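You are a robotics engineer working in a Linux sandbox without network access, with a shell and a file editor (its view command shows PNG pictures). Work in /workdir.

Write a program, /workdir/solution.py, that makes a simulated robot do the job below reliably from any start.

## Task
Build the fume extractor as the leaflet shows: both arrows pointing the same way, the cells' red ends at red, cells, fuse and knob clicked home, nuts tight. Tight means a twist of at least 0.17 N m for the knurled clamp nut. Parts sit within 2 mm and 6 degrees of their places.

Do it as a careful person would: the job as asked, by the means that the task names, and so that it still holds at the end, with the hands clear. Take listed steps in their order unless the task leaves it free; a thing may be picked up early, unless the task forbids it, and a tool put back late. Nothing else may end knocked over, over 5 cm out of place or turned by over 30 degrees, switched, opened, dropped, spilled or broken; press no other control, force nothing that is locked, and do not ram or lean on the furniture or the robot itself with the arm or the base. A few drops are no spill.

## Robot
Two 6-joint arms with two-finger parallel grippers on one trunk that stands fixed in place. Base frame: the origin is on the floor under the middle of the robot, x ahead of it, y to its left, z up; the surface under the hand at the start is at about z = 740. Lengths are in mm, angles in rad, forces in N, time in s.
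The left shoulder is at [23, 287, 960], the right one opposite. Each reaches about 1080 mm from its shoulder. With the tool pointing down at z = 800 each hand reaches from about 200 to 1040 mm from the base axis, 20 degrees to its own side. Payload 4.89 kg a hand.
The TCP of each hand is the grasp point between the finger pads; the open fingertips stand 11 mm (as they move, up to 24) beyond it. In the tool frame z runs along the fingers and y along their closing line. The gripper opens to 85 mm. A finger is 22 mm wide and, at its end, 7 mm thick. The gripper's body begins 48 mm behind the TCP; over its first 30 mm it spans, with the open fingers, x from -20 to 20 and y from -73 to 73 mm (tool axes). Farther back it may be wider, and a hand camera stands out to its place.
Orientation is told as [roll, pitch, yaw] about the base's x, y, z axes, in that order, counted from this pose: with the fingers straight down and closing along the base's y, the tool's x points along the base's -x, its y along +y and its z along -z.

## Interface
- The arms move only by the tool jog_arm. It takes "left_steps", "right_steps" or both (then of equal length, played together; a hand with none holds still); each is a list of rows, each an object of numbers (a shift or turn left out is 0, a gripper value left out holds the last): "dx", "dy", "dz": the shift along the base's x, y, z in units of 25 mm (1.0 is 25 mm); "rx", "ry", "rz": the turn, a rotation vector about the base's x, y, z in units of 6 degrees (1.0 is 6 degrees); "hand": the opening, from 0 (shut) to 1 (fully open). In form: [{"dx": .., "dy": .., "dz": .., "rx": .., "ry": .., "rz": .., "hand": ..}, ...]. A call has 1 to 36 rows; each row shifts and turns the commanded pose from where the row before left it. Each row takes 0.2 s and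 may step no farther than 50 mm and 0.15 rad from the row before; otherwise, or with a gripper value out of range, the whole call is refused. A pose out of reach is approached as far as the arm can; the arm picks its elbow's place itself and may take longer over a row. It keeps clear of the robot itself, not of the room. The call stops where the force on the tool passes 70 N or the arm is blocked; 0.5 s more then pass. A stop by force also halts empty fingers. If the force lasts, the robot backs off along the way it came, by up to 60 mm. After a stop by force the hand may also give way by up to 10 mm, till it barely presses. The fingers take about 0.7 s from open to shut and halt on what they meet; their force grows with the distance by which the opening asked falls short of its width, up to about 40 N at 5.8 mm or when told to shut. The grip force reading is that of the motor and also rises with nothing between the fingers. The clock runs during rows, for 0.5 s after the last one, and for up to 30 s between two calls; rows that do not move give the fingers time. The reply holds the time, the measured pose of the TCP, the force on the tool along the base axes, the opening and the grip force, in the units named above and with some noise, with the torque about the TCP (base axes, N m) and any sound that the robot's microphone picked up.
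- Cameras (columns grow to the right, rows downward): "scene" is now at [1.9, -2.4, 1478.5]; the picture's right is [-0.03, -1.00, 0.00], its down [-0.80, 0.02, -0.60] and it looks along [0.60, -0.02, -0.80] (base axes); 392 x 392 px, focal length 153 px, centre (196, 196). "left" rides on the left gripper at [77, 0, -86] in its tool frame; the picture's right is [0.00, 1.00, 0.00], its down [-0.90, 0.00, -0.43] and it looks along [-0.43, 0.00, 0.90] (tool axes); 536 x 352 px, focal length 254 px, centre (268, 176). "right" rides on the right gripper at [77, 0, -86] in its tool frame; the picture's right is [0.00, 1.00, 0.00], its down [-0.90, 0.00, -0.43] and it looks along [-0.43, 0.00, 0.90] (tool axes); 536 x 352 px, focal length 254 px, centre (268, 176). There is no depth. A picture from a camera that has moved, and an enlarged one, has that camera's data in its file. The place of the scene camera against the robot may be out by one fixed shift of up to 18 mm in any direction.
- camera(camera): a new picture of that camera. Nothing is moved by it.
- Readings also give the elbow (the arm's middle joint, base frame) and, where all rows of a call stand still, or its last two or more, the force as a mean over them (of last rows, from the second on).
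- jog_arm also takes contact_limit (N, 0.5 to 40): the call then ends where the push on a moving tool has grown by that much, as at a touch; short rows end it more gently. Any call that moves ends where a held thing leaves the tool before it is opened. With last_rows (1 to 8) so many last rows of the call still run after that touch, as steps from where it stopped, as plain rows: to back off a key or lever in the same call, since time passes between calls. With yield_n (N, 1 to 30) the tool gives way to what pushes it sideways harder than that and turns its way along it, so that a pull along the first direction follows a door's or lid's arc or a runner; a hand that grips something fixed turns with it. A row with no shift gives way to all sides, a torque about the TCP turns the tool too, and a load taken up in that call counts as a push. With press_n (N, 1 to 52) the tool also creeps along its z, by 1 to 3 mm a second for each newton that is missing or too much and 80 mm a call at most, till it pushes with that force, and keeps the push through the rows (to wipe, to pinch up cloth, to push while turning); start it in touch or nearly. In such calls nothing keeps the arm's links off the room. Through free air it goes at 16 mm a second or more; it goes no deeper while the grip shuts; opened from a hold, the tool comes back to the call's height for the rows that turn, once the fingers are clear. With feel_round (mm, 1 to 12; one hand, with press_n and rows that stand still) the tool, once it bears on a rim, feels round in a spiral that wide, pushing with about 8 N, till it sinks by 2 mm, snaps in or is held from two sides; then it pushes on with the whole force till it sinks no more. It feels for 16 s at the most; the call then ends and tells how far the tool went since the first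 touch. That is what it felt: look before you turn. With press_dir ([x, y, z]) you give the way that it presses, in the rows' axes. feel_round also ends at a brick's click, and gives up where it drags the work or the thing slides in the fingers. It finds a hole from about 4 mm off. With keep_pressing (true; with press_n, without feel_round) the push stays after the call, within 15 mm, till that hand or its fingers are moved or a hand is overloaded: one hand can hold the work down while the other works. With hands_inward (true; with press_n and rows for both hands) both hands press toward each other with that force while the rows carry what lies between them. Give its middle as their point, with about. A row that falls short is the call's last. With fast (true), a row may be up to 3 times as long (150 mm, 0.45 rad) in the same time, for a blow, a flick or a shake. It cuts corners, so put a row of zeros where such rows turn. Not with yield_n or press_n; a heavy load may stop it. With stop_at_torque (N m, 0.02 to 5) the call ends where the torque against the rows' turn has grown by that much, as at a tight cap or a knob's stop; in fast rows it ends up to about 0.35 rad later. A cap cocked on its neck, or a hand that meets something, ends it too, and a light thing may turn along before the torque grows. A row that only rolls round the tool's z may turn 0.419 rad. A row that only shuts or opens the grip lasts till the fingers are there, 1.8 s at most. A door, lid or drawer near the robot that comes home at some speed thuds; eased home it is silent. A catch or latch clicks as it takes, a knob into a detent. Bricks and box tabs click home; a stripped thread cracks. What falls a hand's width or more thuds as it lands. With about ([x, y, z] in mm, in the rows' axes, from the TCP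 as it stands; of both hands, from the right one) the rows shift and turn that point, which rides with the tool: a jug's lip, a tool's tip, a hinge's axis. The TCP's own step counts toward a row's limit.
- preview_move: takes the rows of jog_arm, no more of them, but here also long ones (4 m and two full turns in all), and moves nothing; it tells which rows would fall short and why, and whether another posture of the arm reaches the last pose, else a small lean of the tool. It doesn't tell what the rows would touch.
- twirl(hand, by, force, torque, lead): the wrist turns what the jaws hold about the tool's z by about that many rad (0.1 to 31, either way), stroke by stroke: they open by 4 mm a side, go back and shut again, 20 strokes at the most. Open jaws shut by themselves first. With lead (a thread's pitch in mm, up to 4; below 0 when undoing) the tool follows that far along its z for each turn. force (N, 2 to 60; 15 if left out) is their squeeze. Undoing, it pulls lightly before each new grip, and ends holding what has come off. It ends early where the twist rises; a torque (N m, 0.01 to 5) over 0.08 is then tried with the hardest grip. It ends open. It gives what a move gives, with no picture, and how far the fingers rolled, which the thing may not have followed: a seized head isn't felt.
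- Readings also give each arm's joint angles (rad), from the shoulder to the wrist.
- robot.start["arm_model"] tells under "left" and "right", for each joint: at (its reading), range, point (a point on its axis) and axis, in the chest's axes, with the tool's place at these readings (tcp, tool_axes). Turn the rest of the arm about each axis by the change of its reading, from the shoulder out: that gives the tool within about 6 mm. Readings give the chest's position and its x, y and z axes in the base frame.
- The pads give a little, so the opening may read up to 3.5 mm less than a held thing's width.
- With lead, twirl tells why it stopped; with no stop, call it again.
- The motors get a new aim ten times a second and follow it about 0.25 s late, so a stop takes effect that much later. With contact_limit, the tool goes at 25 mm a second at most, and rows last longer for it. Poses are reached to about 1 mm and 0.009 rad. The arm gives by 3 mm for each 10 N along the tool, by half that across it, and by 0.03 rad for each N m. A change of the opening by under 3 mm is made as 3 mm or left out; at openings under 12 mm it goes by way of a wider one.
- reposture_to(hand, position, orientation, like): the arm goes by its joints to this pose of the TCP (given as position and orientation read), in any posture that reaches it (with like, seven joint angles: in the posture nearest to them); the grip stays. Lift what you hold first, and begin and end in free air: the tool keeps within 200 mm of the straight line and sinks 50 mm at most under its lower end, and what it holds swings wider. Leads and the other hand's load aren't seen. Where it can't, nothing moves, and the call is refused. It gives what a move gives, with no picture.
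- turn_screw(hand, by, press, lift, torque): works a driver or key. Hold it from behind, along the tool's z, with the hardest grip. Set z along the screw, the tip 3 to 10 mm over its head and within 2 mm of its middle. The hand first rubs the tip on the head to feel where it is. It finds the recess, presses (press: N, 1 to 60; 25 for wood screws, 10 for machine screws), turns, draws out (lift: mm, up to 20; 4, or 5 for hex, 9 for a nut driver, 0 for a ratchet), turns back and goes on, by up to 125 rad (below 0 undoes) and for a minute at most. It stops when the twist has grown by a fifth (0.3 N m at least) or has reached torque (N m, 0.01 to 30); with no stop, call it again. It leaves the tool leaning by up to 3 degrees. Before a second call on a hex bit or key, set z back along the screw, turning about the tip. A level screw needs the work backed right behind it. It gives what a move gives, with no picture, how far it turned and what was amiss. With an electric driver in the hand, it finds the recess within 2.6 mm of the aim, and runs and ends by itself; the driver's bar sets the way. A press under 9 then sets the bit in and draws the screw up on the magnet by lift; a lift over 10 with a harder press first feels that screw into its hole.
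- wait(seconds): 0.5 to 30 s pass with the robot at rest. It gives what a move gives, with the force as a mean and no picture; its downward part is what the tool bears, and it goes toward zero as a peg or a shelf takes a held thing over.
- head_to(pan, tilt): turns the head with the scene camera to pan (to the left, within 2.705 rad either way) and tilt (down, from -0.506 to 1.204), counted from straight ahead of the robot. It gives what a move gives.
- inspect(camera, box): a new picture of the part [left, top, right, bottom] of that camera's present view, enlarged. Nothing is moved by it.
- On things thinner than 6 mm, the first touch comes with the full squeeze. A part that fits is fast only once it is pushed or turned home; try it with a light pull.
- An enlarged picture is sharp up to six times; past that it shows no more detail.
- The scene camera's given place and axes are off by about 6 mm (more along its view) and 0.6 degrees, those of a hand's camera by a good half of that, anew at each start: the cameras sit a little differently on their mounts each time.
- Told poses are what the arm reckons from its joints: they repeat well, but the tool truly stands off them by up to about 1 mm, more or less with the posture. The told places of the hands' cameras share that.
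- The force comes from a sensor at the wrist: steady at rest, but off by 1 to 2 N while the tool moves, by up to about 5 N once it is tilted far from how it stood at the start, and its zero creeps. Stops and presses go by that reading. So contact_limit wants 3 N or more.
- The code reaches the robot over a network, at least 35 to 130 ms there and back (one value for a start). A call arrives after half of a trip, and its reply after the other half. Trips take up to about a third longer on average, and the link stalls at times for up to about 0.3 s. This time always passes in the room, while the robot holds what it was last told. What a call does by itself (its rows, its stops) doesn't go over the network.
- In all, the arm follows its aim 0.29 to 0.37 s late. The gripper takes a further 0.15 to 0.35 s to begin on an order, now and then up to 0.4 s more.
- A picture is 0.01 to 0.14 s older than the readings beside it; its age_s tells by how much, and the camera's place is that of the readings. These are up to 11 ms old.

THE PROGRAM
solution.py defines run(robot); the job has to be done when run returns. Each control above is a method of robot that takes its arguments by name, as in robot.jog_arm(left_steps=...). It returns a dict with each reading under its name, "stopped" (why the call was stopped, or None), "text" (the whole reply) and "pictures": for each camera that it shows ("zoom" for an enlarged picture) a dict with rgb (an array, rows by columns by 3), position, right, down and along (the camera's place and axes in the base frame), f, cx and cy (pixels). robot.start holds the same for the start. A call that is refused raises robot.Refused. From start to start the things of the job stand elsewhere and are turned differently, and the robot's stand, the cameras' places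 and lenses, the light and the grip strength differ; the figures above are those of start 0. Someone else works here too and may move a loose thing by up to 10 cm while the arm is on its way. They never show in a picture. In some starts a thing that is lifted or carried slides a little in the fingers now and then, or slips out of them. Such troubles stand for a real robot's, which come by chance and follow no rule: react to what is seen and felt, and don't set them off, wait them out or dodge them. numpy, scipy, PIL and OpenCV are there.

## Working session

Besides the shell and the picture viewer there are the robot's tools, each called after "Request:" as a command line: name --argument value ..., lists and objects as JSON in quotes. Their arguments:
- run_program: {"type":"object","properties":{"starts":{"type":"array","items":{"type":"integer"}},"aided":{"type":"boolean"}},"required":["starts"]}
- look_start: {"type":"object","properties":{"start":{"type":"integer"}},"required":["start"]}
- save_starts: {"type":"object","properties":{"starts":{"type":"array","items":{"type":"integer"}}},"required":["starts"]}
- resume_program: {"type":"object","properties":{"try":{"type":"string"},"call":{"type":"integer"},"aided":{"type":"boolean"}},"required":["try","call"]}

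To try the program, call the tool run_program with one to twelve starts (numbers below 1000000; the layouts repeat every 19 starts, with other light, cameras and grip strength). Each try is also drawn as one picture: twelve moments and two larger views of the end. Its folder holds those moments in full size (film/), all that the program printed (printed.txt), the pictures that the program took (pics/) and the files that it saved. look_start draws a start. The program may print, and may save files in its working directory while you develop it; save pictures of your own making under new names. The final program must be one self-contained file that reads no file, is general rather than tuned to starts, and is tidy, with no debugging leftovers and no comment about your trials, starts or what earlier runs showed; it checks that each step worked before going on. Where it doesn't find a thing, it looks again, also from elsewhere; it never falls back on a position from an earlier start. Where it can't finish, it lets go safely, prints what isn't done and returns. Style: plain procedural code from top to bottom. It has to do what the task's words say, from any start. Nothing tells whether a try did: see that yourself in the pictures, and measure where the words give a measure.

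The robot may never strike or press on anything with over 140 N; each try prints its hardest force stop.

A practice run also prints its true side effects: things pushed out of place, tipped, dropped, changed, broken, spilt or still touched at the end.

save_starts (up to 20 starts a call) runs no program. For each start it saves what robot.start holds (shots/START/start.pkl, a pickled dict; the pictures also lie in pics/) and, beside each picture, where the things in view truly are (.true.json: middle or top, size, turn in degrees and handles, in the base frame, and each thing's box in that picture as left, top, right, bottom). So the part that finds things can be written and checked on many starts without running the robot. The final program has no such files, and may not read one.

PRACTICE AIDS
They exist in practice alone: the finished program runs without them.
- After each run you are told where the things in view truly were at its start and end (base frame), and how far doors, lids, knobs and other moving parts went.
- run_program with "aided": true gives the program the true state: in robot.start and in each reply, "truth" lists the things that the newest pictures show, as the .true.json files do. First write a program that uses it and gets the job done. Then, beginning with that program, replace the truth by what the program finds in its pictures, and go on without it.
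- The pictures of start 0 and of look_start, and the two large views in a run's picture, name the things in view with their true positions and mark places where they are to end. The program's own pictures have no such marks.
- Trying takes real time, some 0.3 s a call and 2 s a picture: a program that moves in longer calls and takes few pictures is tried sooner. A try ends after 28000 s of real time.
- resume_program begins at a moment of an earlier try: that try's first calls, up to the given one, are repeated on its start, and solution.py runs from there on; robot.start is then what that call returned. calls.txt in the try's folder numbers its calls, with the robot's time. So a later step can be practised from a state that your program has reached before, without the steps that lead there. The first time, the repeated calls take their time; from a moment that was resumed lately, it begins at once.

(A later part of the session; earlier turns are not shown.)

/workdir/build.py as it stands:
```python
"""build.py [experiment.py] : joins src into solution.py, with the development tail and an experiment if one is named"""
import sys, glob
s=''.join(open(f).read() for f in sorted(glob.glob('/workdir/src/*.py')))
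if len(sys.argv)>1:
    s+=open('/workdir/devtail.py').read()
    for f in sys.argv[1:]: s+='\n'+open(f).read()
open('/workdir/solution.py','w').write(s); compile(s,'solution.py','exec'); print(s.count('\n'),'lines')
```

View /workdir/runs/038_start105/film.png

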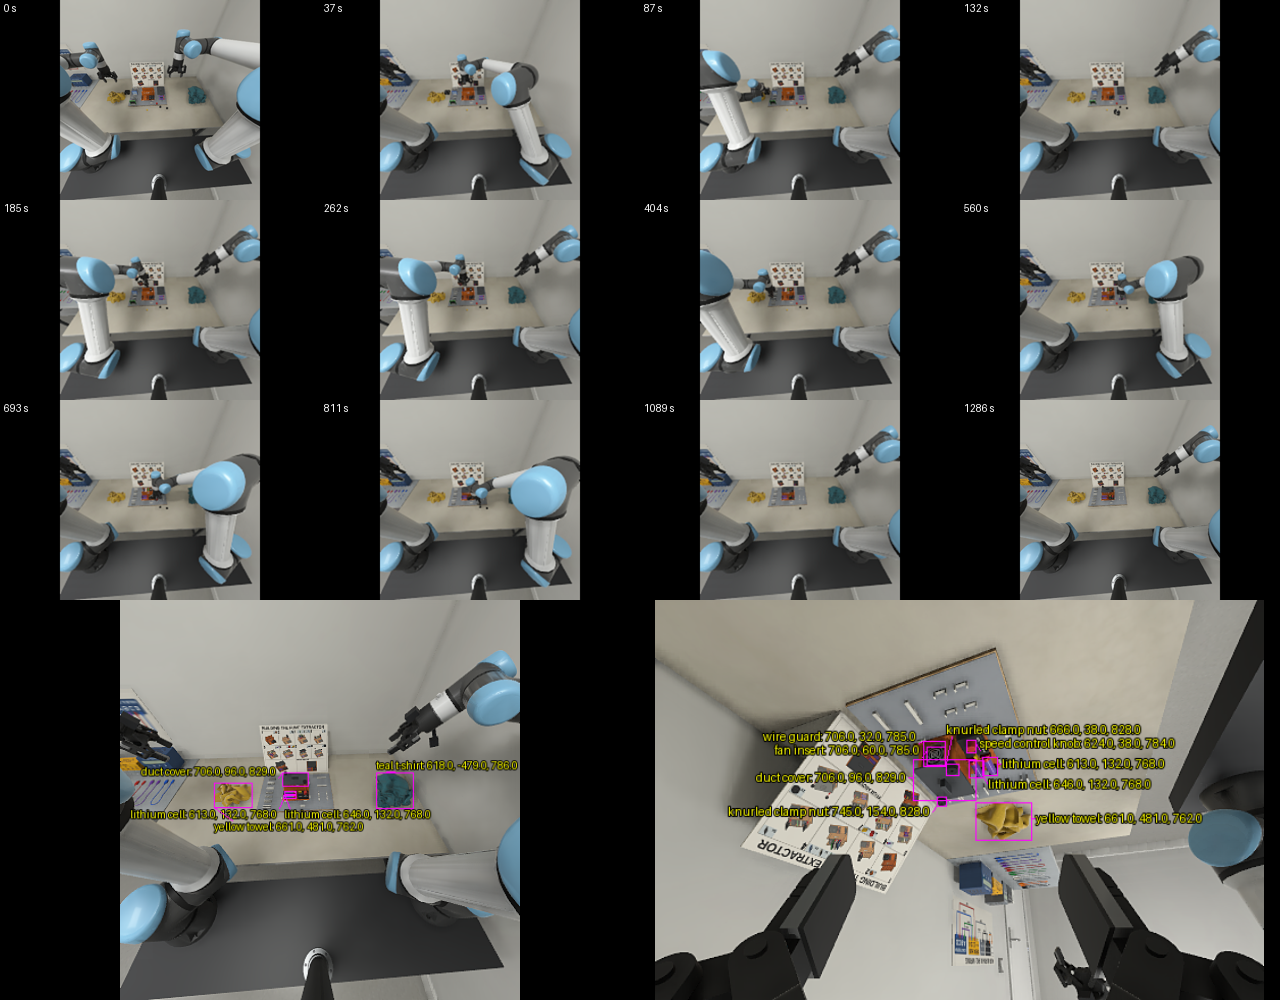

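```bash
cd /workdir; for s in 94 103 104 105 106 107 108 109 110 111; do echo "== $s"; grep -c -i "thud" runs/038_start$s/log.txt; grep -i -E "heard" runs/038_start$s/log.txt | sed -e 's/.*heard/heard/' | cut -c1-80 | sort | uniq -c; grep -E "twirl" runs/038_start$s/log.txt | cut -c1-260; done
```

```text
== 94
0
      3 heard: snap
      1 heard: snap | stopped in row 9 (right hand): the force on the tool changed by as
[1106.2 c717]    twirl 0 {'by': 24, 'torque': 0.24, 'lead': 0.8} r p=[ -7.6 -57.9 100.8] o=[  -0.3   -0.6 -129.9] F=[0.6, -0.9, 1.2] M=[0.13, 0.1, 0.01] w=36.0 g=0.2 fingers rolled: 18.5 | strokes: 7
[1169.8 c718]    twirl 0 {'by': 24, 'torque': 0.24, 'lead': 0.8} r p=[ -7.6 -57.8 100. ] o=[  -0.8   -0.2 -129.2] F=[0.2, -0.3, 1.1] M=[0.05, 0.05, 0.01] w=36.0 g=0.0 fingers rolled: 15.708 | strokes: 6
[1195.7 c719]    twirl 0 {'by': 24, 'torque': 0.24, 'lead': 0.8} r p=[ -6.7 -58.4 100. ] o=[ -0.3   0.5 -35.8] F=[0.3, -0.7, 1.1] M=[0.13, 0.07, 0.02] w=36.3 g=0.0 fingers rolled: 2.094 | strokes: 3 | stopped: the twist at the wrist rose to the torque asked fo
[1315.8 c752]    twirl 0 {'by': 24, 'torque': 0.24, 'lead': 0.8} l p=[ 72.5  57.5 100.7] o=[   0.    -0.6 -159.2] F=[-0.4, 0.3, 0.0] M=[-0.06, -0.05, 0.0] w=36.0 g=0.1 fingers rolled: 18.5 | strokes: 7
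[1378.6 c753]    twirl 0 {'by': 24, 'torque': 0.24, 'lead': 0.8} l p=[72.2 57.5 97.7] o=[  -0.9   -0.9 -158.3] F=[0.2, 0.4, 0.0] M=[-0.05, 0.02, 0.0] w=36.0 g=0.2 fingers rolled: 15.708 | strokes: 6
[1402.9 c754]    twirl 0 {'by': 24, 'torque': 0.24, 'lead': 0.8} l p=[72.2 57.7 98. ] o=[ -0.6   0.3 -97.7] F=[-0.2, 0.1, -0.1] M=[0.0, -0.04, 0.01] w=36.3 g=0.1 fingers rolled: 1.379 | strokes: 3 | stopped: the twist at the wrist rose to the torque asked for
== 103
0
      3 heard: snap
      1 heard: snap | stopped in row 9 (right hand): the force on the tool changed by as
[ 894.3 c601]    twirl 0 {'by': 24, 'torque': 0.24, 'lead': 0.8} l p=[ -7.3 -57.5 100.4] o=[   0.4    0.4 -179.8] F=[0.3, 0.5, -0.4] M=[-0.07, 0.05, 0.0] w=34.3 g=0.0 fingers rolled: 18.326 | strokes: 7
[ 958.0 c602]    twirl 0 {'by': 24, 'torque': 0.24, 'lead': 0.8} l p=[ -8.  -57.7  99.2] o=[   0.4    0.4 -179.4] F=[0.1, 0.4, -0.5] M=[-0.05, 0.04, 0.0] w=34.3 g=0.1 fingers rolled: 15.708 | strokes: 6
[ 983.2 c603]    twirl 0 {'by': 24, 'torque': 0.24, 'lead': 0.8} l p=[ -7.9 -58.3  98.6] o=[ -0.1  -0.9 -67.2] F=[0.3, 0.6, -0.5] M=[-0.1, 0.06, 0.02] w=34.3 g=0.1 fingers rolled: 1.902 | strokes: 3 | stopped: the twist at the wrist rose to the torque asked fo
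[1096.7 c636]    twirl 0 {'by': 24, 'torque': 0.24, 'lead': 0.8} r p=[ 71.3  58.  103.1] o=[   0.1   -0.5 -129.3] F=[0.4, -0.4, 0.4] M=[0.06, 0.09, 0.01] w=34.3 g=0.1 fingers rolled: 18.5 | strokes: 7
[1159.6 c637]    twirl 0 {'by': 24, 'torque': 0.24, 'lead': 0.8} r p=[ 71.4  58.  101.9] o=[  -0.8   -0.1 -129.4] F=[-0.2, -0.5, 0.1] M=[0.06, 0.0, -0.02] w=34.3 g=0.0 fingers rolled: 15.708 | strokes: 6
[1183.4 c638]    twirl 0 {'by': 24, 'torque': 0.24, 'lead': 0.8} r p=[ 71.3  58.5 101.4] o=[ -0.3   0.6 -51.7] F=[0.2, -0.6, -0.2] M=[0.08, 0.03, -0.02] w=34.3 g=0.0 fingers rolled: 1.379 | strokes: 3 | stopped: the twist at the wrist rose to the torque asked 
== 104
0
      3 heard: snap
      1 heard: snap | stopped in row 9 (right hand): the force on the tool changed by as
[ 905.3 c628]    twirl 0 {'by': 24, 'torque': 0.24, 'lead': 0.8} r p=[ -8.2 -58.5 101.3] o=[   0.1    0.4 -130.3] F=[-0.1, 0.4, 0.1] M=[-0.09, -0.03, -0.01] w=34.3 g=0.1 fingers rolled: 18.5 | strokes: 7
[ 967.4 c629]    twirl 0 {'by': 24, 'torque': 0.24, 'lead': 0.8} r p=[ -7.7 -58.2  99.4] o=[   0.3   -0.6 -130.4] F=[-0.4, -0.2, -0.5] M=[0.02, -0.07, -0.01] w=34.3 g=0.1 fingers rolled: 15.708 | strokes: 6
[ 991.4 c630]    twirl 0 {'by': 24, 'torque': 0.24, 'lead': 0.8} r p=[ -7.4 -58.2  99.7] o=[ -0.4  -0.7 -51.2] F=[-0.6, 0.0, -0.4] M=[-0.02, -0.13, -0.01] w=34.3 g=0.1 fingers rolled: 1.414 | strokes: 3 | stopped: the twist at the wrist rose to the torque aske
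[1113.6 c678]    twirl 0 {'by': 24, 'torque': 0.24, 'lead': 0.8} l p=[ 71.1  57.9 102. ] o=[   0.1   -1.1 -169.9] F=[-0.2, 0.2, -0.3] M=[-0.04, -0.05, -0.02] w=35.7 g=0.1 fingers rolled: 18.151 | strokes: 7
[1176.7 c679]    twirl 0 {'by': 24, 'torque': 0.24, 'lead': 0.8} l p=[ 71.   58.4 101.2] o=[  -0.3   -1.  -169.8] F=[-0.2, 0.0, 0.0] M=[-0.01, -0.05, -0.03] w=35.7 g=0.0 fingers rolled: 15.708 | strokes: 6
[1210.9 c680]    twirl 0 {'by': 24, 'torque': 0.24, 'lead': 0.8} l p=[ 72.3  58.4 102.1] o=[0.2 0.6 8.5] F=[-0.3, 0.1, -0.8] M=[-0.03, -0.06, -0.03] w=36.4 g=0.1 fingers rolled: 2.059 | strokes: 4 | stopped: the twist at the wrist rose to the torque asked for
== 105
0
      3 heard: snap
      1 heard: snap | stopped in row 8 (right hand): the force on the tool changed by as
[ 912.3 c610]    twirl 0 {'by': 24, 'torque': 0.24, 'lead': 0.8} l p=[ -7.8 -57.2 102.3] o=[   0.7    0.2 -170.5] F=[0.2, -0.5, 0.0] M=[0.09, 0.03, 0.02] w=36.0 g=0.0 fingers rolled: 18.151 | strokes: 7
[ 975.5 c611]    twirl 0 {'by': 24, 'torque': 0.24, 'lead': 0.8} l p=[ -7.5 -57.5 100.6] o=[   0.2   -0.1 -171.1] F=[0.0, -0.1, -0.1] M=[0.04, 0.0, 0.01] w=36.0 g=0.0 fingers rolled: 15.708 | strokes: 6
[1000.8 c612]    twirl 0 {'by': 24, 'torque': 0.24, 'lead': 0.8} l p=[ -7.7 -57.2 100.2] o=[ -0.1  -0.3 -84.8] F=[0.2, 0.5, -0.2] M=[-0.06, 0.03, 0.0] w=36.4 g=0.0 fingers rolled: 2.042 | strokes: 3 | stopped: the twist at the wrist rose to the torque asked fo
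[1186.1 c684]    twirl 0 {'by': 24, 'torque': 0.24, 'lead': 0.8} l p=[ 71.3  58.2 102.4] o=[   0.6    0.2 -160.1] F=[0.3, 0.1, -0.2] M=[0.0, 0.05, -0.01] w=34.4 g=0.1 fingers rolled: 18.5 | strokes: 7
[1247.4 c685]    twirl 0 {'by': 24, 'torque': 0.24, 'lead': 0.8} l p=[ 71.7  58.1 100.7] o=[   0.4    0.  -160.7] F=[0.1, 0.1, 0.0] M=[0.0, 0.03, 0.01] w=34.4 g=0.1 fingers rolled: 15.708 | strokes: 6
[1270.7 c686]    twirl 0 {'by': 24, 'torque': 0.24, 'lead': 0.8} l p=[ 71.6  58.  100.8] o=[  0.   -0.7 -81.1] F=[0.4, 0.1, 0.0] M=[-0.02, 0.05, 0.01] w=34.4 g=0.0 fingers rolled: 1.396 | strokes: 3 | stopped: the twist at the wrist rose to the torque asked fo
== 106
0
      3 heard: snap
      1 heard: snap | stopped in row 8 (right hand): the force on the tool changed by as
[1015.9 c625]    twirl 0 {'by': 24, 'torque': 0.24, 'lead': 0.8} r p=[ -7.4 -58.2  99.3] o=[   0.4   -0.3 -140. ] F=[0.0, 0.0, -0.3] M=[-0.01, 0.0, 0.01] w=34.4 g=0.1 fingers rolled: 18.151 | strokes: 7
[1076.8 c626]    twirl 0 {'by': 24, 'torque': 0.24, 'lead': 0.8} r p=[ -6.9 -58.7  96.9] o=[  -0.5   -0.7 -139.9] F=[-0.2, -0.3, 0.2] M=[0.04, -0.02, 0.01] w=34.4 g=0.1 fingers rolled: 15.708 | strokes: 6
[1101.9 c627]    twirl 0 {'by': 24, 'torque': 0.24, 'lead': 0.8} r p=[ -7.4 -58.5  95.3] o=[ -0.4   0.4 -33. ] F=[-0.1, -0.8, 0.3] M=[0.1, -0.03, 0.01] w=34.4 g=0.1 fingers rolled: 2.182 | strokes: 3 | stopped: the twist at the wrist rose to the torque asked f
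[1256.0 c691]    twirl 0 {'by': 24, 'torque': 0.24, 'lead': 0.8} r p=[ 72.7  57.9 101.3] o=[  -0.8   -0.5 -130.5] F=[0.4, -0.1, 0.3] M=[0.02, 0.06, 0.02] w=34.4 g=0.0 fingers rolled: 18.5 | strokes: 7
[1318.0 c692]    twirl 0 {'by': 24, 'torque': 0.24, 'lead': 0.8} r p=[71.9 58.2 99.7] o=[  -0.7    0.  -130.6] F=[0.1, -0.4, 0.4] M=[0.05, 0.02, 0.0] w=34.4 g=0.1 fingers rolled: 15.708 | strokes: 6
[1341.3 c693]    twirl 0 {'by': 24, 'torque': 0.24, 'lead': 0.8} r p=[ 71.6  58.2 100. ] o=[ -0.2   0.7 -52.2] F=[-0.2, -0.2, 0.2] M=[0.02, -0.02, 0.0] w=34.4 g=0.0 fingers rolled: 1.414 | strokes: 3 | stopped: the twist at the wrist rose to the torque asked f
== 107
0
      3 heard: snap
      1 heard: snap | stopped in row 8 (right hand): the force on the tool changed by as
[ 910.1 c565]    twirl 0 {'by': 24, 'torque': 0.24, 'lead': 0.8} r p=[ -7.7 -58.9 102.2] o=[   0.    -0.7 -129.7] F=[0.1, 0.5, 0.6] M=[-0.07, 0.01, 0.0] w=34.4 g=0.0 fingers rolled: 18.5 | strokes: 7
[ 973.5 c566]    twirl 0 {'by': 24, 'torque': 0.24, 'lead': 0.8} r p=[ -7.5 -58.6  99.9] o=[  -0.6   -0.5 -129.3] F=[-0.2, 0.2, 0.2] M=[-0.03, -0.03, -0.01] w=34.4 g=0.0 fingers rolled: 15.708 | strokes: 6
[ 999.0 c567]    twirl 0 {'by': 24, 'torque': 0.24, 'lead': 0.8} r p=[ -7.2 -58.6  99.7] o=[ -0.2   0.7 -17.2] F=[0.3, 0.3, 0.1] M=[-0.05, 0.04, -0.01] w=34.4 g=0.1 fingers rolled: 2.129 | strokes: 3 | stopped: the twist at the wrist rose to the torque asked f
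[1130.2 c615]    twirl 0 {'by': 24, 'torque': 0.24, 'lead': 0.8} l p=[ 71.   57.9 102. ] o=[  -0.3   -0.5 -169.5] F=[0.7, -0.2, -0.4] M=[-0.01, 0.09, 0.0] w=34.4 g=0.1 fingers rolled: 18.151 | strokes: 7
[1193.7 c616]    twirl 0 {'by': 24, 'torque': 0.24, 'lead': 0.8} l p=[70.8 57.3 99.9] o=[  -0.8    0.1 -168.8] F=[0.5, -0.2, 0.1] M=[0.01, 0.06, 0.01] w=34.4 g=0.0 fingers rolled: 15.708 | strokes: 6
[1217.6 c617]    twirl 0 {'by': 24, 'torque': 0.24, 'lead': 0.8} l p=[71.6 57.5 99.5] o=[ -0.2   1.  -93.6] F=[0.3, -0.2, -0.1] M=[0.0, 0.03, 0.0] w=34.4 g=0.0 fingers rolled: 1.379 | strokes: 3 | stopped: the twist at the wrist rose to the torque asked for
== 108
0
      3 heard: snap
      1 heard: snap | stopped in row 8 (right hand): the force on the tool changed by as
[ 883.3 c629]    twirl 0 {'by': 24, 'torque': 0.24, 'lead': 0.8} l p=[ -7.2 -57.3 101.3] o=[   1.1    0.  -179.5] F=[0.0, -0.5, -0.5] M=[0.08, 0.0, 0.01] w=36.0 g=0.1 fingers rolled: 18.326 | strokes: 7
[ 946.1 c630]    twirl 0 {'by': 24, 'torque': 0.24, 'lead': 0.8} l p=[ -7.2 -58.1 100.4] o=[   0.6   -0.2 -179.4] F=[-0.1, 0.1, -0.3] M=[-0.01, -0.02, 0.01] w=36.0 g=0.1 fingers rolled: 15.708 | strokes: 6
[ 972.3 c631]    twirl 0 {'by': 24, 'torque': 0.24, 'lead': 0.8} l p=[ -7.8 -57.  101.1] o=[ -0.1  -0.4 -80.5] F=[0.1, -0.2, -0.5] M=[0.04, 0.0, 0.0] w=36.3 g=0.0 fingers rolled: 2.391 | strokes: 3 | stopped: the twist at the wrist rose to the torque asked for
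[1092.1 c665]    twirl 0 {'by': 24, 'torque': 0.24, 'lead': 0.8} l p=[ 71.6  58.6 101. ] o=[   0.9    0.4 -170.3] F=[0.1, -0.2, -0.1] M=[0.03, 0.01, 0.02] w=36.0 g=0.0 fingers rolled: 18.675 | strokes: 7
[1154.3 c666]    twirl 0 {'by': 24, 'torque': 0.24, 'lead': 0.8} l p=[70.9 58.  99.2] o=[  -0.1    0.5 -170.4] F=[0.4, 0.1, -0.1] M=[-0.02, 0.06, 0.0] w=36.0 g=0.1 fingers rolled: 15.708 | strokes: 6
[1180.4 c667]    twirl 0 {'by': 24, 'torque': 0.24, 'lead': 0.8} l p=[71.2 58.2 99.6] o=[  0.3  -0.2 -79. ] F=[-0.4, 0.1, -0.5] M=[-0.02, -0.05, 0.01] w=36.3 g=0.0 fingers rolled: 2.094 | strokes: 3 | stopped: the twist at the wrist rose to the torque asked fo
== 109
0
      3 heard: snap
      1 heard: snap | stopped in row 9 (right hand): the force on the tool changed by as
[ 949.5 c672]    twirl 0 {'by': 24, 'torque': 0.24, 'lead': 0.8} l p=[ -7.7 -58.3 100.7] o=[ -0.8  -0.5 179.9] F=[-1.1, 1.2, -0.8] M=[-0.19, -0.15, 0.02] w=34.6 g=0.0 fingers rolled: 18.326 | strokes: 7
[1011.0 c673]    twirl 0 {'by': 24, 'torque': 0.24, 'lead': 0.8} l p=[ -8.6 -58.3  99.1] o=[  -0.8    0.2 -179.6] F=[-1.3, 1.6, -0.7] M=[-0.26, -0.2, -0.01] w=34.6 g=0.2 fingers rolled: 15.708 | strokes: 6
[1036.5 c674]    twirl 0 {'by': 24, 'torque': 0.24, 'lead': 0.8} l p=[ -8.6 -58.1  99.4] o=[  0.1   0.8 -80.6] F=[-1.1, 1.7, -0.7] M=[-0.23, -0.17, 0.01] w=34.6 g=0.0 fingers rolled: 2.164 | strokes: 3 | stopped: the twist at the wrist rose to the torque asked
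[1161.3 c723]    twirl 0 {'by': 24, 'torque': 0.24, 'lead': 0.8} l p=[ 70.6  58.1 101.5] o=[   0.7   -0.4 -171.2] F=[-1.9, 1.2, -0.8] M=[-0.2, -0.29, 0.02] w=35.5 g=0.1 fingers rolled: 18.675 | strokes: 7
[1221.6 c724]    twirl 0 {'by': 24, 'torque': 0.24, 'lead': 0.8} l p=[ 71.3  57.5 100. ] o=[  -0.1   -1.2 -161.3] F=[-1.3, 1.4, -0.1] M=[-0.23, -0.17, 0.02] w=34.6 g=0.1 fingers rolled: 15.533 | strokes: 6
[1244.7 c725]    twirl 0 {'by': 24, 'torque': 0.24, 'lead': 0.8} l p=[71.7 57.5 99.9] o=[ -1.1  -0.1 -69. ] F=[-1.1, 1.1, -1.0] M=[-0.18, -0.15, 0.04] w=34.6 g=0.1 fingers rolled: 1.449 | strokes: 3 | stopped: the twist at the wrist rose to the torque asked fo
== 110
0
      3 heard: snap
      1 heard: snap | stopped in row 8 (right hand): the force on the tool changed by as
[ 904.9 c659]    twirl 0 {'by': 24, 'torque': 0.24, 'lead': 0.8} l p=[ -7.8 -59.1 101. ] o=[ -0.8  -0.9 168.8] F=[0.1, -0.2, 0.2] M=[0.03, 0.02, -0.01] w=35.9 g=0.0 fingers rolled: 18.5 | strokes: 7
[ 967.9 c660]    twirl 0 {'by': 24, 'torque': 0.24, 'lead': 0.8} l p=[ -8.  -59.1  98.3] o=[ -1.2  -0.6 168.7] F=[-0.3, 0.3, 0.0] M=[-0.06, -0.03, -0.03] w=36.9 g=0.0 fingers rolled: 15.708 | strokes: 6
[ 993.8 c661]    twirl 0 {'by': 24, 'torque': 0.24, 'lead': 0.8} l p=[ -8.1 -59.6  98.6] o=[  0.    1.3 -82.5] F=[0.3, -0.1, 0.0] M=[-0.01, 0.03, -0.01] w=35.6 g=0.0 fingers rolled: 2.077 | strokes: 3 | stopped: the twist at the wrist rose to the torque asked 
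[1114.7 c709]    twirl 0 {'by': 24, 'torque': 0.24, 'lead': 0.8} r p=[ 71.2  58.5 102.2] o=[   0.1    0.1 -130.4] F=[0.5, 0.2, 0.4] M=[-0.02, 0.08, 0.01] w=34.3 g=0.1 fingers rolled: 18.5 | strokes: 7
[1178.0 c710]    twirl 0 {'by': 24, 'torque': 0.24, 'lead': 0.8} r p=[ 70.9  58.4 100.6] o=[   0.1    0.3 -130.2] F=[0.0, 0.0, 0.0] M=[0.0, 0.03, 0.01] w=34.3 g=0.0 fingers rolled: 15.708 | strokes: 6
[1201.2 c711]    twirl 0 {'by': 24, 'torque': 0.24, 'lead': 0.8} r p=[ 71.1  58.3 100.9] o=[  0.4   0.2 -57.1] F=[0.0, 0.2, -0.4] M=[-0.03, 0.0, 0.01] w=34.8 g=0.0 fingers rolled: 1.431 | strokes: 3 | stopped: the twist at the wrist rose to the torque asked fo
== 111
0
      3 heard: snap
      1 heard: snap | stopped in row 8 (right hand): the force on the tool changed by as
[ 938.3 c625]    twirl 0 {'by': 24, 'torque': 0.24, 'lead': 0.8} l p=[ -8.  -57.7 102.9] o=[   1.1    0.3 -169.8] F=[0.4, -0.9, -1.0] M=[0.14, 0.04, 0.02] w=36.0 g=0.0 fingers rolled: 18.151 | strokes: 7
[1001.5 c626]    twirl 0 {'by': 24, 'torque': 0.24, 'lead': 0.8} l p=[ -8.2 -58.2 100.4] o=[   0.4    0.  -169.5] F=[-0.4, -0.2, -0.6] M=[0.03, -0.05, 0.01] w=36.0 g=0.0 fingers rolled: 15.708 | strokes: 6
[1027.7 c627]    twirl 0 {'by': 24, 'torque': 0.24, 'lead': 0.8} l p=[ -7.8 -58.3 100.7] o=[ -0.2  -0.8 -88.5] F=[0.3, -0.7, -1.0] M=[0.12, 0.06, 0.01] w=36.4 g=0.1 fingers rolled: 2.147 | strokes: 3 | stopped: the twist at the wrist rose to the torque asked f
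[1151.1 c666]    twirl 0 {'by': 24, 'torque': 0.24, 'lead': 0.8} l p=[ 71.6  58.2 100.1] o=[   0.1    0.4 -159.9] F=[-0.5, -0.2, -0.4] M=[0.04, -0.05, 0.0] w=34.3 g=0.1 fingers rolled: 18.5 | strokes: 7
[1212.9 c667]    twirl 0 {'by': 24, 'torque': 0.24, 'lead': 0.8} l p=[71.7 58.6 98.6] o=[   0.5   -0.2 -160.2] F=[-0.5, -0.2, -0.6] M=[0.04, -0.07, 0.02] w=34.3 g=0.1 fingers rolled: 15.708 | strokes: 6
[1236.1 c668]    twirl 0 {'by': 24, 'torque': 0.24, 'lead': 0.8} l p=[71.8 58.6 98.6] o=[  0.1  -0.6 -89. ] F=[-0.9, -0.1, -0.3] M=[0.01, -0.12, 0.01] w=34.3 g=0.1 fingers rolled: 1.396 | strokes: 3 | stopped: the twist at the wrist rose to the torque asked fo
```

```bash
cd /workdir; cat src/ca_fit.py src/cb_find.py; python3 build.py; python3 unused.py
```

```text
# ---------------------------------------------------------------- fitting models to pictures

def eye_of(view):
    """The true pose of the camera that took the view."""
    return view.told @ MOUNT[view.camera]


def project(view, points):
    local = carry(inv(eye_of(view)), points)
    return local[..., :2] / np.maximum(local[..., 2:], 1.0) * view.f + view.middle


def sight(view, pixel):
    """The camera's place and the direction of the ray through a pixel."""
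    eye = eye_of(view)
    flat = (np.asarray(pixel, float) - view.middle) / view.f
    return eye[:3, 3], unit(np.concatenate([flat, np.ones_like(flat[..., :1])], -1) @ eye[:3, :3].T)


def on_level(view, pixel, height):
    origin, ray = sight(view, pixel)
    return origin + ray * ((height - origin[2]) / np.minimum(ray[..., 2:], -1e-3))


def inside(view, pixels, border=3):
    return ((pixels > border) & (pixels < np.array(view.rgb.shape[1::-1]) - border)).all(-1)


def sample(image, pixels):
    where = (pixels - 0.5).astype(np.float32)
    return cv2.remap(image, where[..., 0], where[..., 1], cv2.INTER_LINEAR, borderMode=cv2.BORDER_REPLICATE)


def unhidden(view, points, index, others):
    """Those of the indices whose points the view shows."""
    index = index[inside(view, project(view, points[index]))]
    for model, pose, margin in [(model, pose, -0.15) for model, pose in others] + view.blinds:
        if len(index):
            index = index[~hidden(model, pose, points[index], eye_of(view)[:3, 3], margin)]
    return index


def edges_in_view(model, T, view, others=(), most=10 ** 6):
    """The indices of the model's edge points that the view should show."""
    to_eye = unit(carry(inv(T), eye_of(view)[:3, 3]) - model.points)
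    a, b = (model.n1 * to_eye).sum(1), (model.n2 * to_eye).sum(1)
    shown = (a * b < 0) | (model.sharp & (np.minimum(a, b) > 0) & (np.maximum(a, b) > 0.2))
    index = np.flatnonzero(shown & (np.abs((model.along * to_eye).sum(1)) < 0.96))
    return unhidden(view, carry(T, model.points), index[::1 + len(index) // most], [(model, T), *others])


def find_edges(model, T, view, index, reach):
    """Looks across each edge, up to reach mm, for a step in colour.
    Gives the picture's normals, the pixels found, how clear each step is, and where glare may have swallowed it."""
    points = carry(T, model.points[index])
    pixels = project(view, points)
    along = unit(project(view, points + 0.1 * model.along[index] @ T[:3, :3].T) - pixels)
    across = along[:, ::-1] * (-1, 1)
    per_mm = view.f / np.linalg.norm(T[:3, 3] - view.told[:3, 3])
    span = max(2.0, reach * per_mm)
    step = max(0.5, span / 14)
    offsets = np.arange(-np.ceil(span / step) - 3, np.ceil(span / step) + 3.5) * step
    line = pixels[:, None] + offsets[None, :, None] * across[:, None]
    side = max(1.0, 0.45 * per_mm)
    profile = sum(sample(view.smooth, line + k * side * along[:, None]) for k in (-1, -0.5, 0, 0.5, 1)) / 5
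    slope = np.linalg.norm(profile[:, 4:] + profile[:, 3:-1] - profile[:, 1:-3] - profile[:, :-4], axis=2) / 2
    offsets = offsets[3:-3]
    before, here, after = slope[:, :-2], slope[:, 1:-1], slope[:, 2:]
    worth = np.where((here >= before) & (here > after), np.sqrt(here), 0) * np.exp(-(offsets / span) ** 2)
    best = worth.argmax(1)
    before, here, after = (s[np.arange(len(best)), best] for s in (before, here, after))
    found = offsets[best] + step * np.clip(0.5 * (before - after) / np.minimum(before + after - 2 * here, -1e-6), -0.5, 0.5)
    clear = np.where(worth.max(1) > 0, np.clip(here / view.grain - 1, 0, 2) / 2, 0)
    glare = (profile[:, profile.shape[1] // 2] > 248 * S.gain[view.camera]).all(1)
    return across, pixels + found[:, None] * across, clear, glare


def edge_errors(view, points, across, found):
    """Each edge's error in mm, and the direction in which its point must move to change it."""
    eye = eye_of(view)
    local = carry(inv(eye), points)
    normal = np.c_[across, -(across * (found - view.middle)).sum(1) / view.f]
    normal = unit(normal)
    return (local * normal).sum(1), normal @ eye[:3, :3].T


def fit(model, T, views, slack, reaches=(4, 2, 1, 0.6), others=(), pivot=np.eye(4)):
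    """Moves the pose T till the model's edges lie on those in the views.
    slack: how far (mm, degrees) it may be expected to move, in the axes that the pivot has in the model."""
    T, pivot = nudge(difference(T)), nudge(difference(pivot))
    start = T @ pivot
    stiff = 1 / np.r_[slack[:3], np.radians(slack[3:])] ** 2
    support = 0.0
    for reach in reaches:
        shown = [(view, edges_in_view(model, T, view, others)) for view in views]
        shown = [(view, index) for view, index in shown if len(index)]
        if not shown:
            break
        points = carry(inv(pivot), np.vstack([model.points[index] for _, index in shown]))
        for _ in range(2):
            found = [find_edges(model, T, view, index, reach) for view, index in shown]
            clear, glare = (np.concatenate([f[k] for f in found]) for k in (2, 3))
            for width in (1.0, 0.7, 0.5):
                parts = [edge_errors(view, carry(T, model.points[index]), f[0], f[1])
                         for (view, index), f in zip(shown, found)]
                error = np.concatenate([p[0] for p in parts])
                normal = np.vstack([p[1] for p in parts]) @ (T @ pivot)[:3, :3]
                J = np.c_[normal, np.cross(points, normal)]
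                weight = clear / (1 + (error / (0.6 * width * reach)) ** 2) ** 2 / (0.6 * max(reach, 0.8)) ** 2
                pull = J.T @ (weight * error) + stiff * difference(inv(start) @ T @ pivot)
                T = T @ pivot @ nudge(-np.linalg.solve((J.T * weight) @ J + np.diag(stiff), pull)) @ inv(pivot)
        support = float(np.mean(clear * np.exp(-(error / 0.45) ** 2)) / np.mean(1 - 0.5 * glare * (1 - clear)))
    return SimpleNamespace(T=T, support=support, count=sum(len(index) for _, index in shown))


# ---------------------------------------------------------------- recognising a part

COLOURS = {  # hue (degrees) with its tolerance, saturation from and to, brightness from and to (the table's is about 1)
    "red": (0, 13, 0.42, 1, 0.2, 9), "orange": (24, 10, 0.5, 1, 0.3, 9), "yellow": (52, 14, 0.4, 1, 0.35, 9),
    "green": (130, 30, 0.28, 1, 0.2, 9), "blue": (222, 17, 0.42, 1, 0.22, 9), "purple": (263, 23, 0.36, 1, 0.2, 9),
    "black": (0, 180, 0, 0.45, 0, 0.47), "dark": (0, 180, 0, 0.45, 0, 0.6), "grey": (0, 180, 0, 0.35, 0.28, 0.64),
    "white": (0, 180, 0, 0.28, 0.55, 9), "pale": (0, 180, 0, 0.15, 0.6, 9), "plain": (0, 180, 0, 0.3, 0.4, 9),
    "hole": (0, 180, 0, 1, 0, 0.48), "cloth": (0, 180, 0.35, 1, 0.1, 9)}


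def tint(view, colour):
    """Where the view shows the colour."""
    if colour not in view.maps:
        hue, within, least, most, dark, bright = COLOURS[colour]
        burnt_out = np.float32(255 * S.gain[view.camera].min())
        h, s, v = cv2.split(cv2.cvtColor(np.minimum(view.smooth, burnt_out) / 190, cv2.COLOR_RGB2HSV))
        v /= np.clip(np.percentile(v[::4, ::4], 85), 0.95, 1.4)
        found = (np.abs((h - hue + 180) % 360 - 180) <= within) & (s >= least) & (s <= most) & (v >= dark) & (v <= bright)
        view.maps[colour] = found.astype(np.float32)
    return view.maps[colour]


def edge_maps(view, width):
    """For eight directions, where an edge that faces that way lies within about width pixels."""
    width = int(np.clip(round(width), 1, 12))
    if width not in view.maps:
        image = cv2.GaussianBlur(view.smooth, (0, 0), 0.3 + 0.15 * width)
        dx, dy = (cv2.Sobel(image, cv2.CV_32F, *order) / 8 for order in ((1, 0), (0, 1)))
        xx, yy, xy = (dx * dx).sum(2), (dy * dy).sum(2), (dx * dy).sum(2)
        strength = np.sqrt(xx + yy) * (1.5 + 0.15 * width) / view.grain
        strength = np.clip(strength - 1, 0, None) / (strength + 2)
        facing = np.arctan2(2 * xy, xx - yy)
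        disc = cv2.getStructuringElement(cv2.MORPH_ELLIPSE, (width // 2 * 2 + 1,) * 2)
        maps = np.array([cv2.GaussianBlur(cv2.dilate(strength * np.clip(np.cos(facing - k * np.pi / 4), 0, 1) ** 2, disc),
                                          (0, 0), 0.5 * width) for k in range(8)], np.float32)
        view.maps[width] = maps - 0.6 * maps.mean(0)
    return view.maps[width]


def cells_of(view, points, shifts):
    """The picture's cell for each point under each shift, as a flat index."""
    eye, (rows, columns) = eye_of(view), view.rgb.shape[:2]
    local = carry(inv(eye), points).astype(np.float32).T[:, None] + (shifts @ eye[:3, :3]).astype(np.float32).T[:, :, None]
    u, v = local[:2] * (view.f / np.maximum(local[2], 1)) + view.middle[:, None, None].astype(np.float32)
    return np.clip(v, 0, rows - 1).astype(int) * columns + np.clip(u, 0, columns - 1).astype(int)


def colour_match(paint, model, T, views, shifts, others):
    """For each shift, how well the views show the model's colours where they should."""
    total, weights = np.zeros(len(shifts)), 1e-6
    if not paint:
        return total
    points, normals = (np.vstack([p[k] for p in paint]) for k in (1, 2))
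    group = np.concatenate([[k] * len(p[1]) for k, p in enumerate(paint)])
    points, normals = carry(T, points), normals @ T[:3, :3].T
    for view in views:
        facing = (unit(view.told[:3, 3] - points) * normals).sum(1)
        index = unhidden(view, points, np.flatnonzero(facing > 0.15), [(model, T), *others])
        for k in np.unique(group[index]):
            spots = index[group[index] == k][:40]
            weight = (2.0 if k == 0 else 1.0) * facing[spots].mean() * min(1.0, len(spots) / min(8, len(paint[k][1])))
            total += weight * tint(view, paint[k][0]).ravel()[cells_of(view, points[spots], shifts)].mean(1)
            weights += weight
    return total / weights


def match(model, paint, T, views, step, counts, others=(), along=np.eye(3)):
    """Tries the pose under a grid of shifts along three axes. Gives the best score with its pose."""
    shifts = step * np.stack(np.meshgrid(*[np.arange(-n, n + 1) for n in counts]), -1).reshape(-1, 3) @ along.T
    total, seen = np.zeros(len(shifts)), 10
    for view in views:
        index = edges_in_view(model, T, view, others, most=240)
        if len(index):
            points = carry(T, model.points[index])
            run = project(view, points + 0.1 * model.along[index] @ T[:3, :3].T) - project(view, points)
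            facing = np.round(np.arctan2(run[:, 0], -run[:, 1]) / (np.pi / 8)).astype(int) % 8
            maps = edge_maps(view, step * view.f / np.linalg.norm(T[:3, 3] - view.told[:3, 3]))
            total += maps.ravel()[cells_of(view, points, shifts) + facing * maps[0].size].sum(1)
            seen += len(index)
    score = total / seen
    best = np.argsort(-score)[:150]
    score = score[best] + 0.4 * colour_match(paint, model, T, views, shifts[best], others)
    return score.max(), frame(shifts[best[score.argmax()]]) @ T


def best_match(matches):
    return max(matches, key=lambda scored: scored[0])[1]


def about(point, change, T):
    """The pose T turned about a point."""
    return frame(point) @ change @ frame(-np.asarray(point)) @ T


def settle(kind, T, views, others, slack=(3, 3, 3, 8, 8, 8), reaches=(2.5, 1.5, 1, 0.6), pivot=None):
    """Fits a part from near its pose, and rates the result by edges and colours.
    A sheen may hide a colour, so colours count for less where the edges agree very well."""
    found = fit(kind.model, T, views, slack, reaches, others, frame(kind.middle) if pivot is None else pivot)
    found.colour = colour_match(kind.paint, kind.model, found.T, views, np.zeros((1, 3)), others)[0]
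    edges = found.support / kind.shows * min(1.0, found.count / 60)
    found.worth = edges * (found.colour + (1 - found.colour) * np.interp(edges, (0.7, 0.92), (0, 0.55)))
    return found


def recognise(kind, poses, views, others, spread=5, coarse=False):
    """The best poses of the part that can be reached from these rough ones, which are the rougher if coarse."""
    step = 1.5 + kind.size / 45
    rough = [match(kind.model, kind.paint, T, views, 1.7 * step if coarse else step, (spread, spread, 3), others) for T in poses]
    fits = []
    for _, T in sorted(rough, key=lambda scored: -scored[0])[:10 if coarse else 4]:
        for degrees, stride in [(13, step), (9, step)] * coarse + [(9, 0.6 * step), (9, 0.6 * step), (4, 0.6 * step)]:
            middle = carry(T, kind.middle)
            near = [T] + [about(middle, turn(axis, side * degrees), T) for axis in (X, Y, Z) for side in (-1, 1)]
            T = best_match(match(kind.model, kind.paint, N, views, stride, (2, 2, 2), others) for N in near)
        fits.append(settle(kind, T, views, others))
    return fits


def best_of(finds):
    return max(finds, key=lambda found: found.worth)
1823 lines
unused []
dups []
long lines []
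[]
```

```bash
cd /workdir; cp -r src src_old9; cp solution.py final_candidate1.txt; md5sum solution.py; grep -n -E "open\(|pickle|print\(|import " solution.py
```

```text
ab89493773f5392018e28141532a6e13  solution.py
6:import functools
7:import itertools
8:from types import SimpleNamespace
10:import cv2
11:import numpy as np
12:from scipy.optimize import least_squares
13:from scipy.spatial import ConvexHull
14:from scipy.spatial.distance import cdist
15:from scipy.spatial.transform import Rotation
1816:        print("Not done: nothing is built, for the housing was not found.")
1823:    print("Not done: " + ", ".join(job.name for job in left) + "." if left else "The fume extractor is built.")
```

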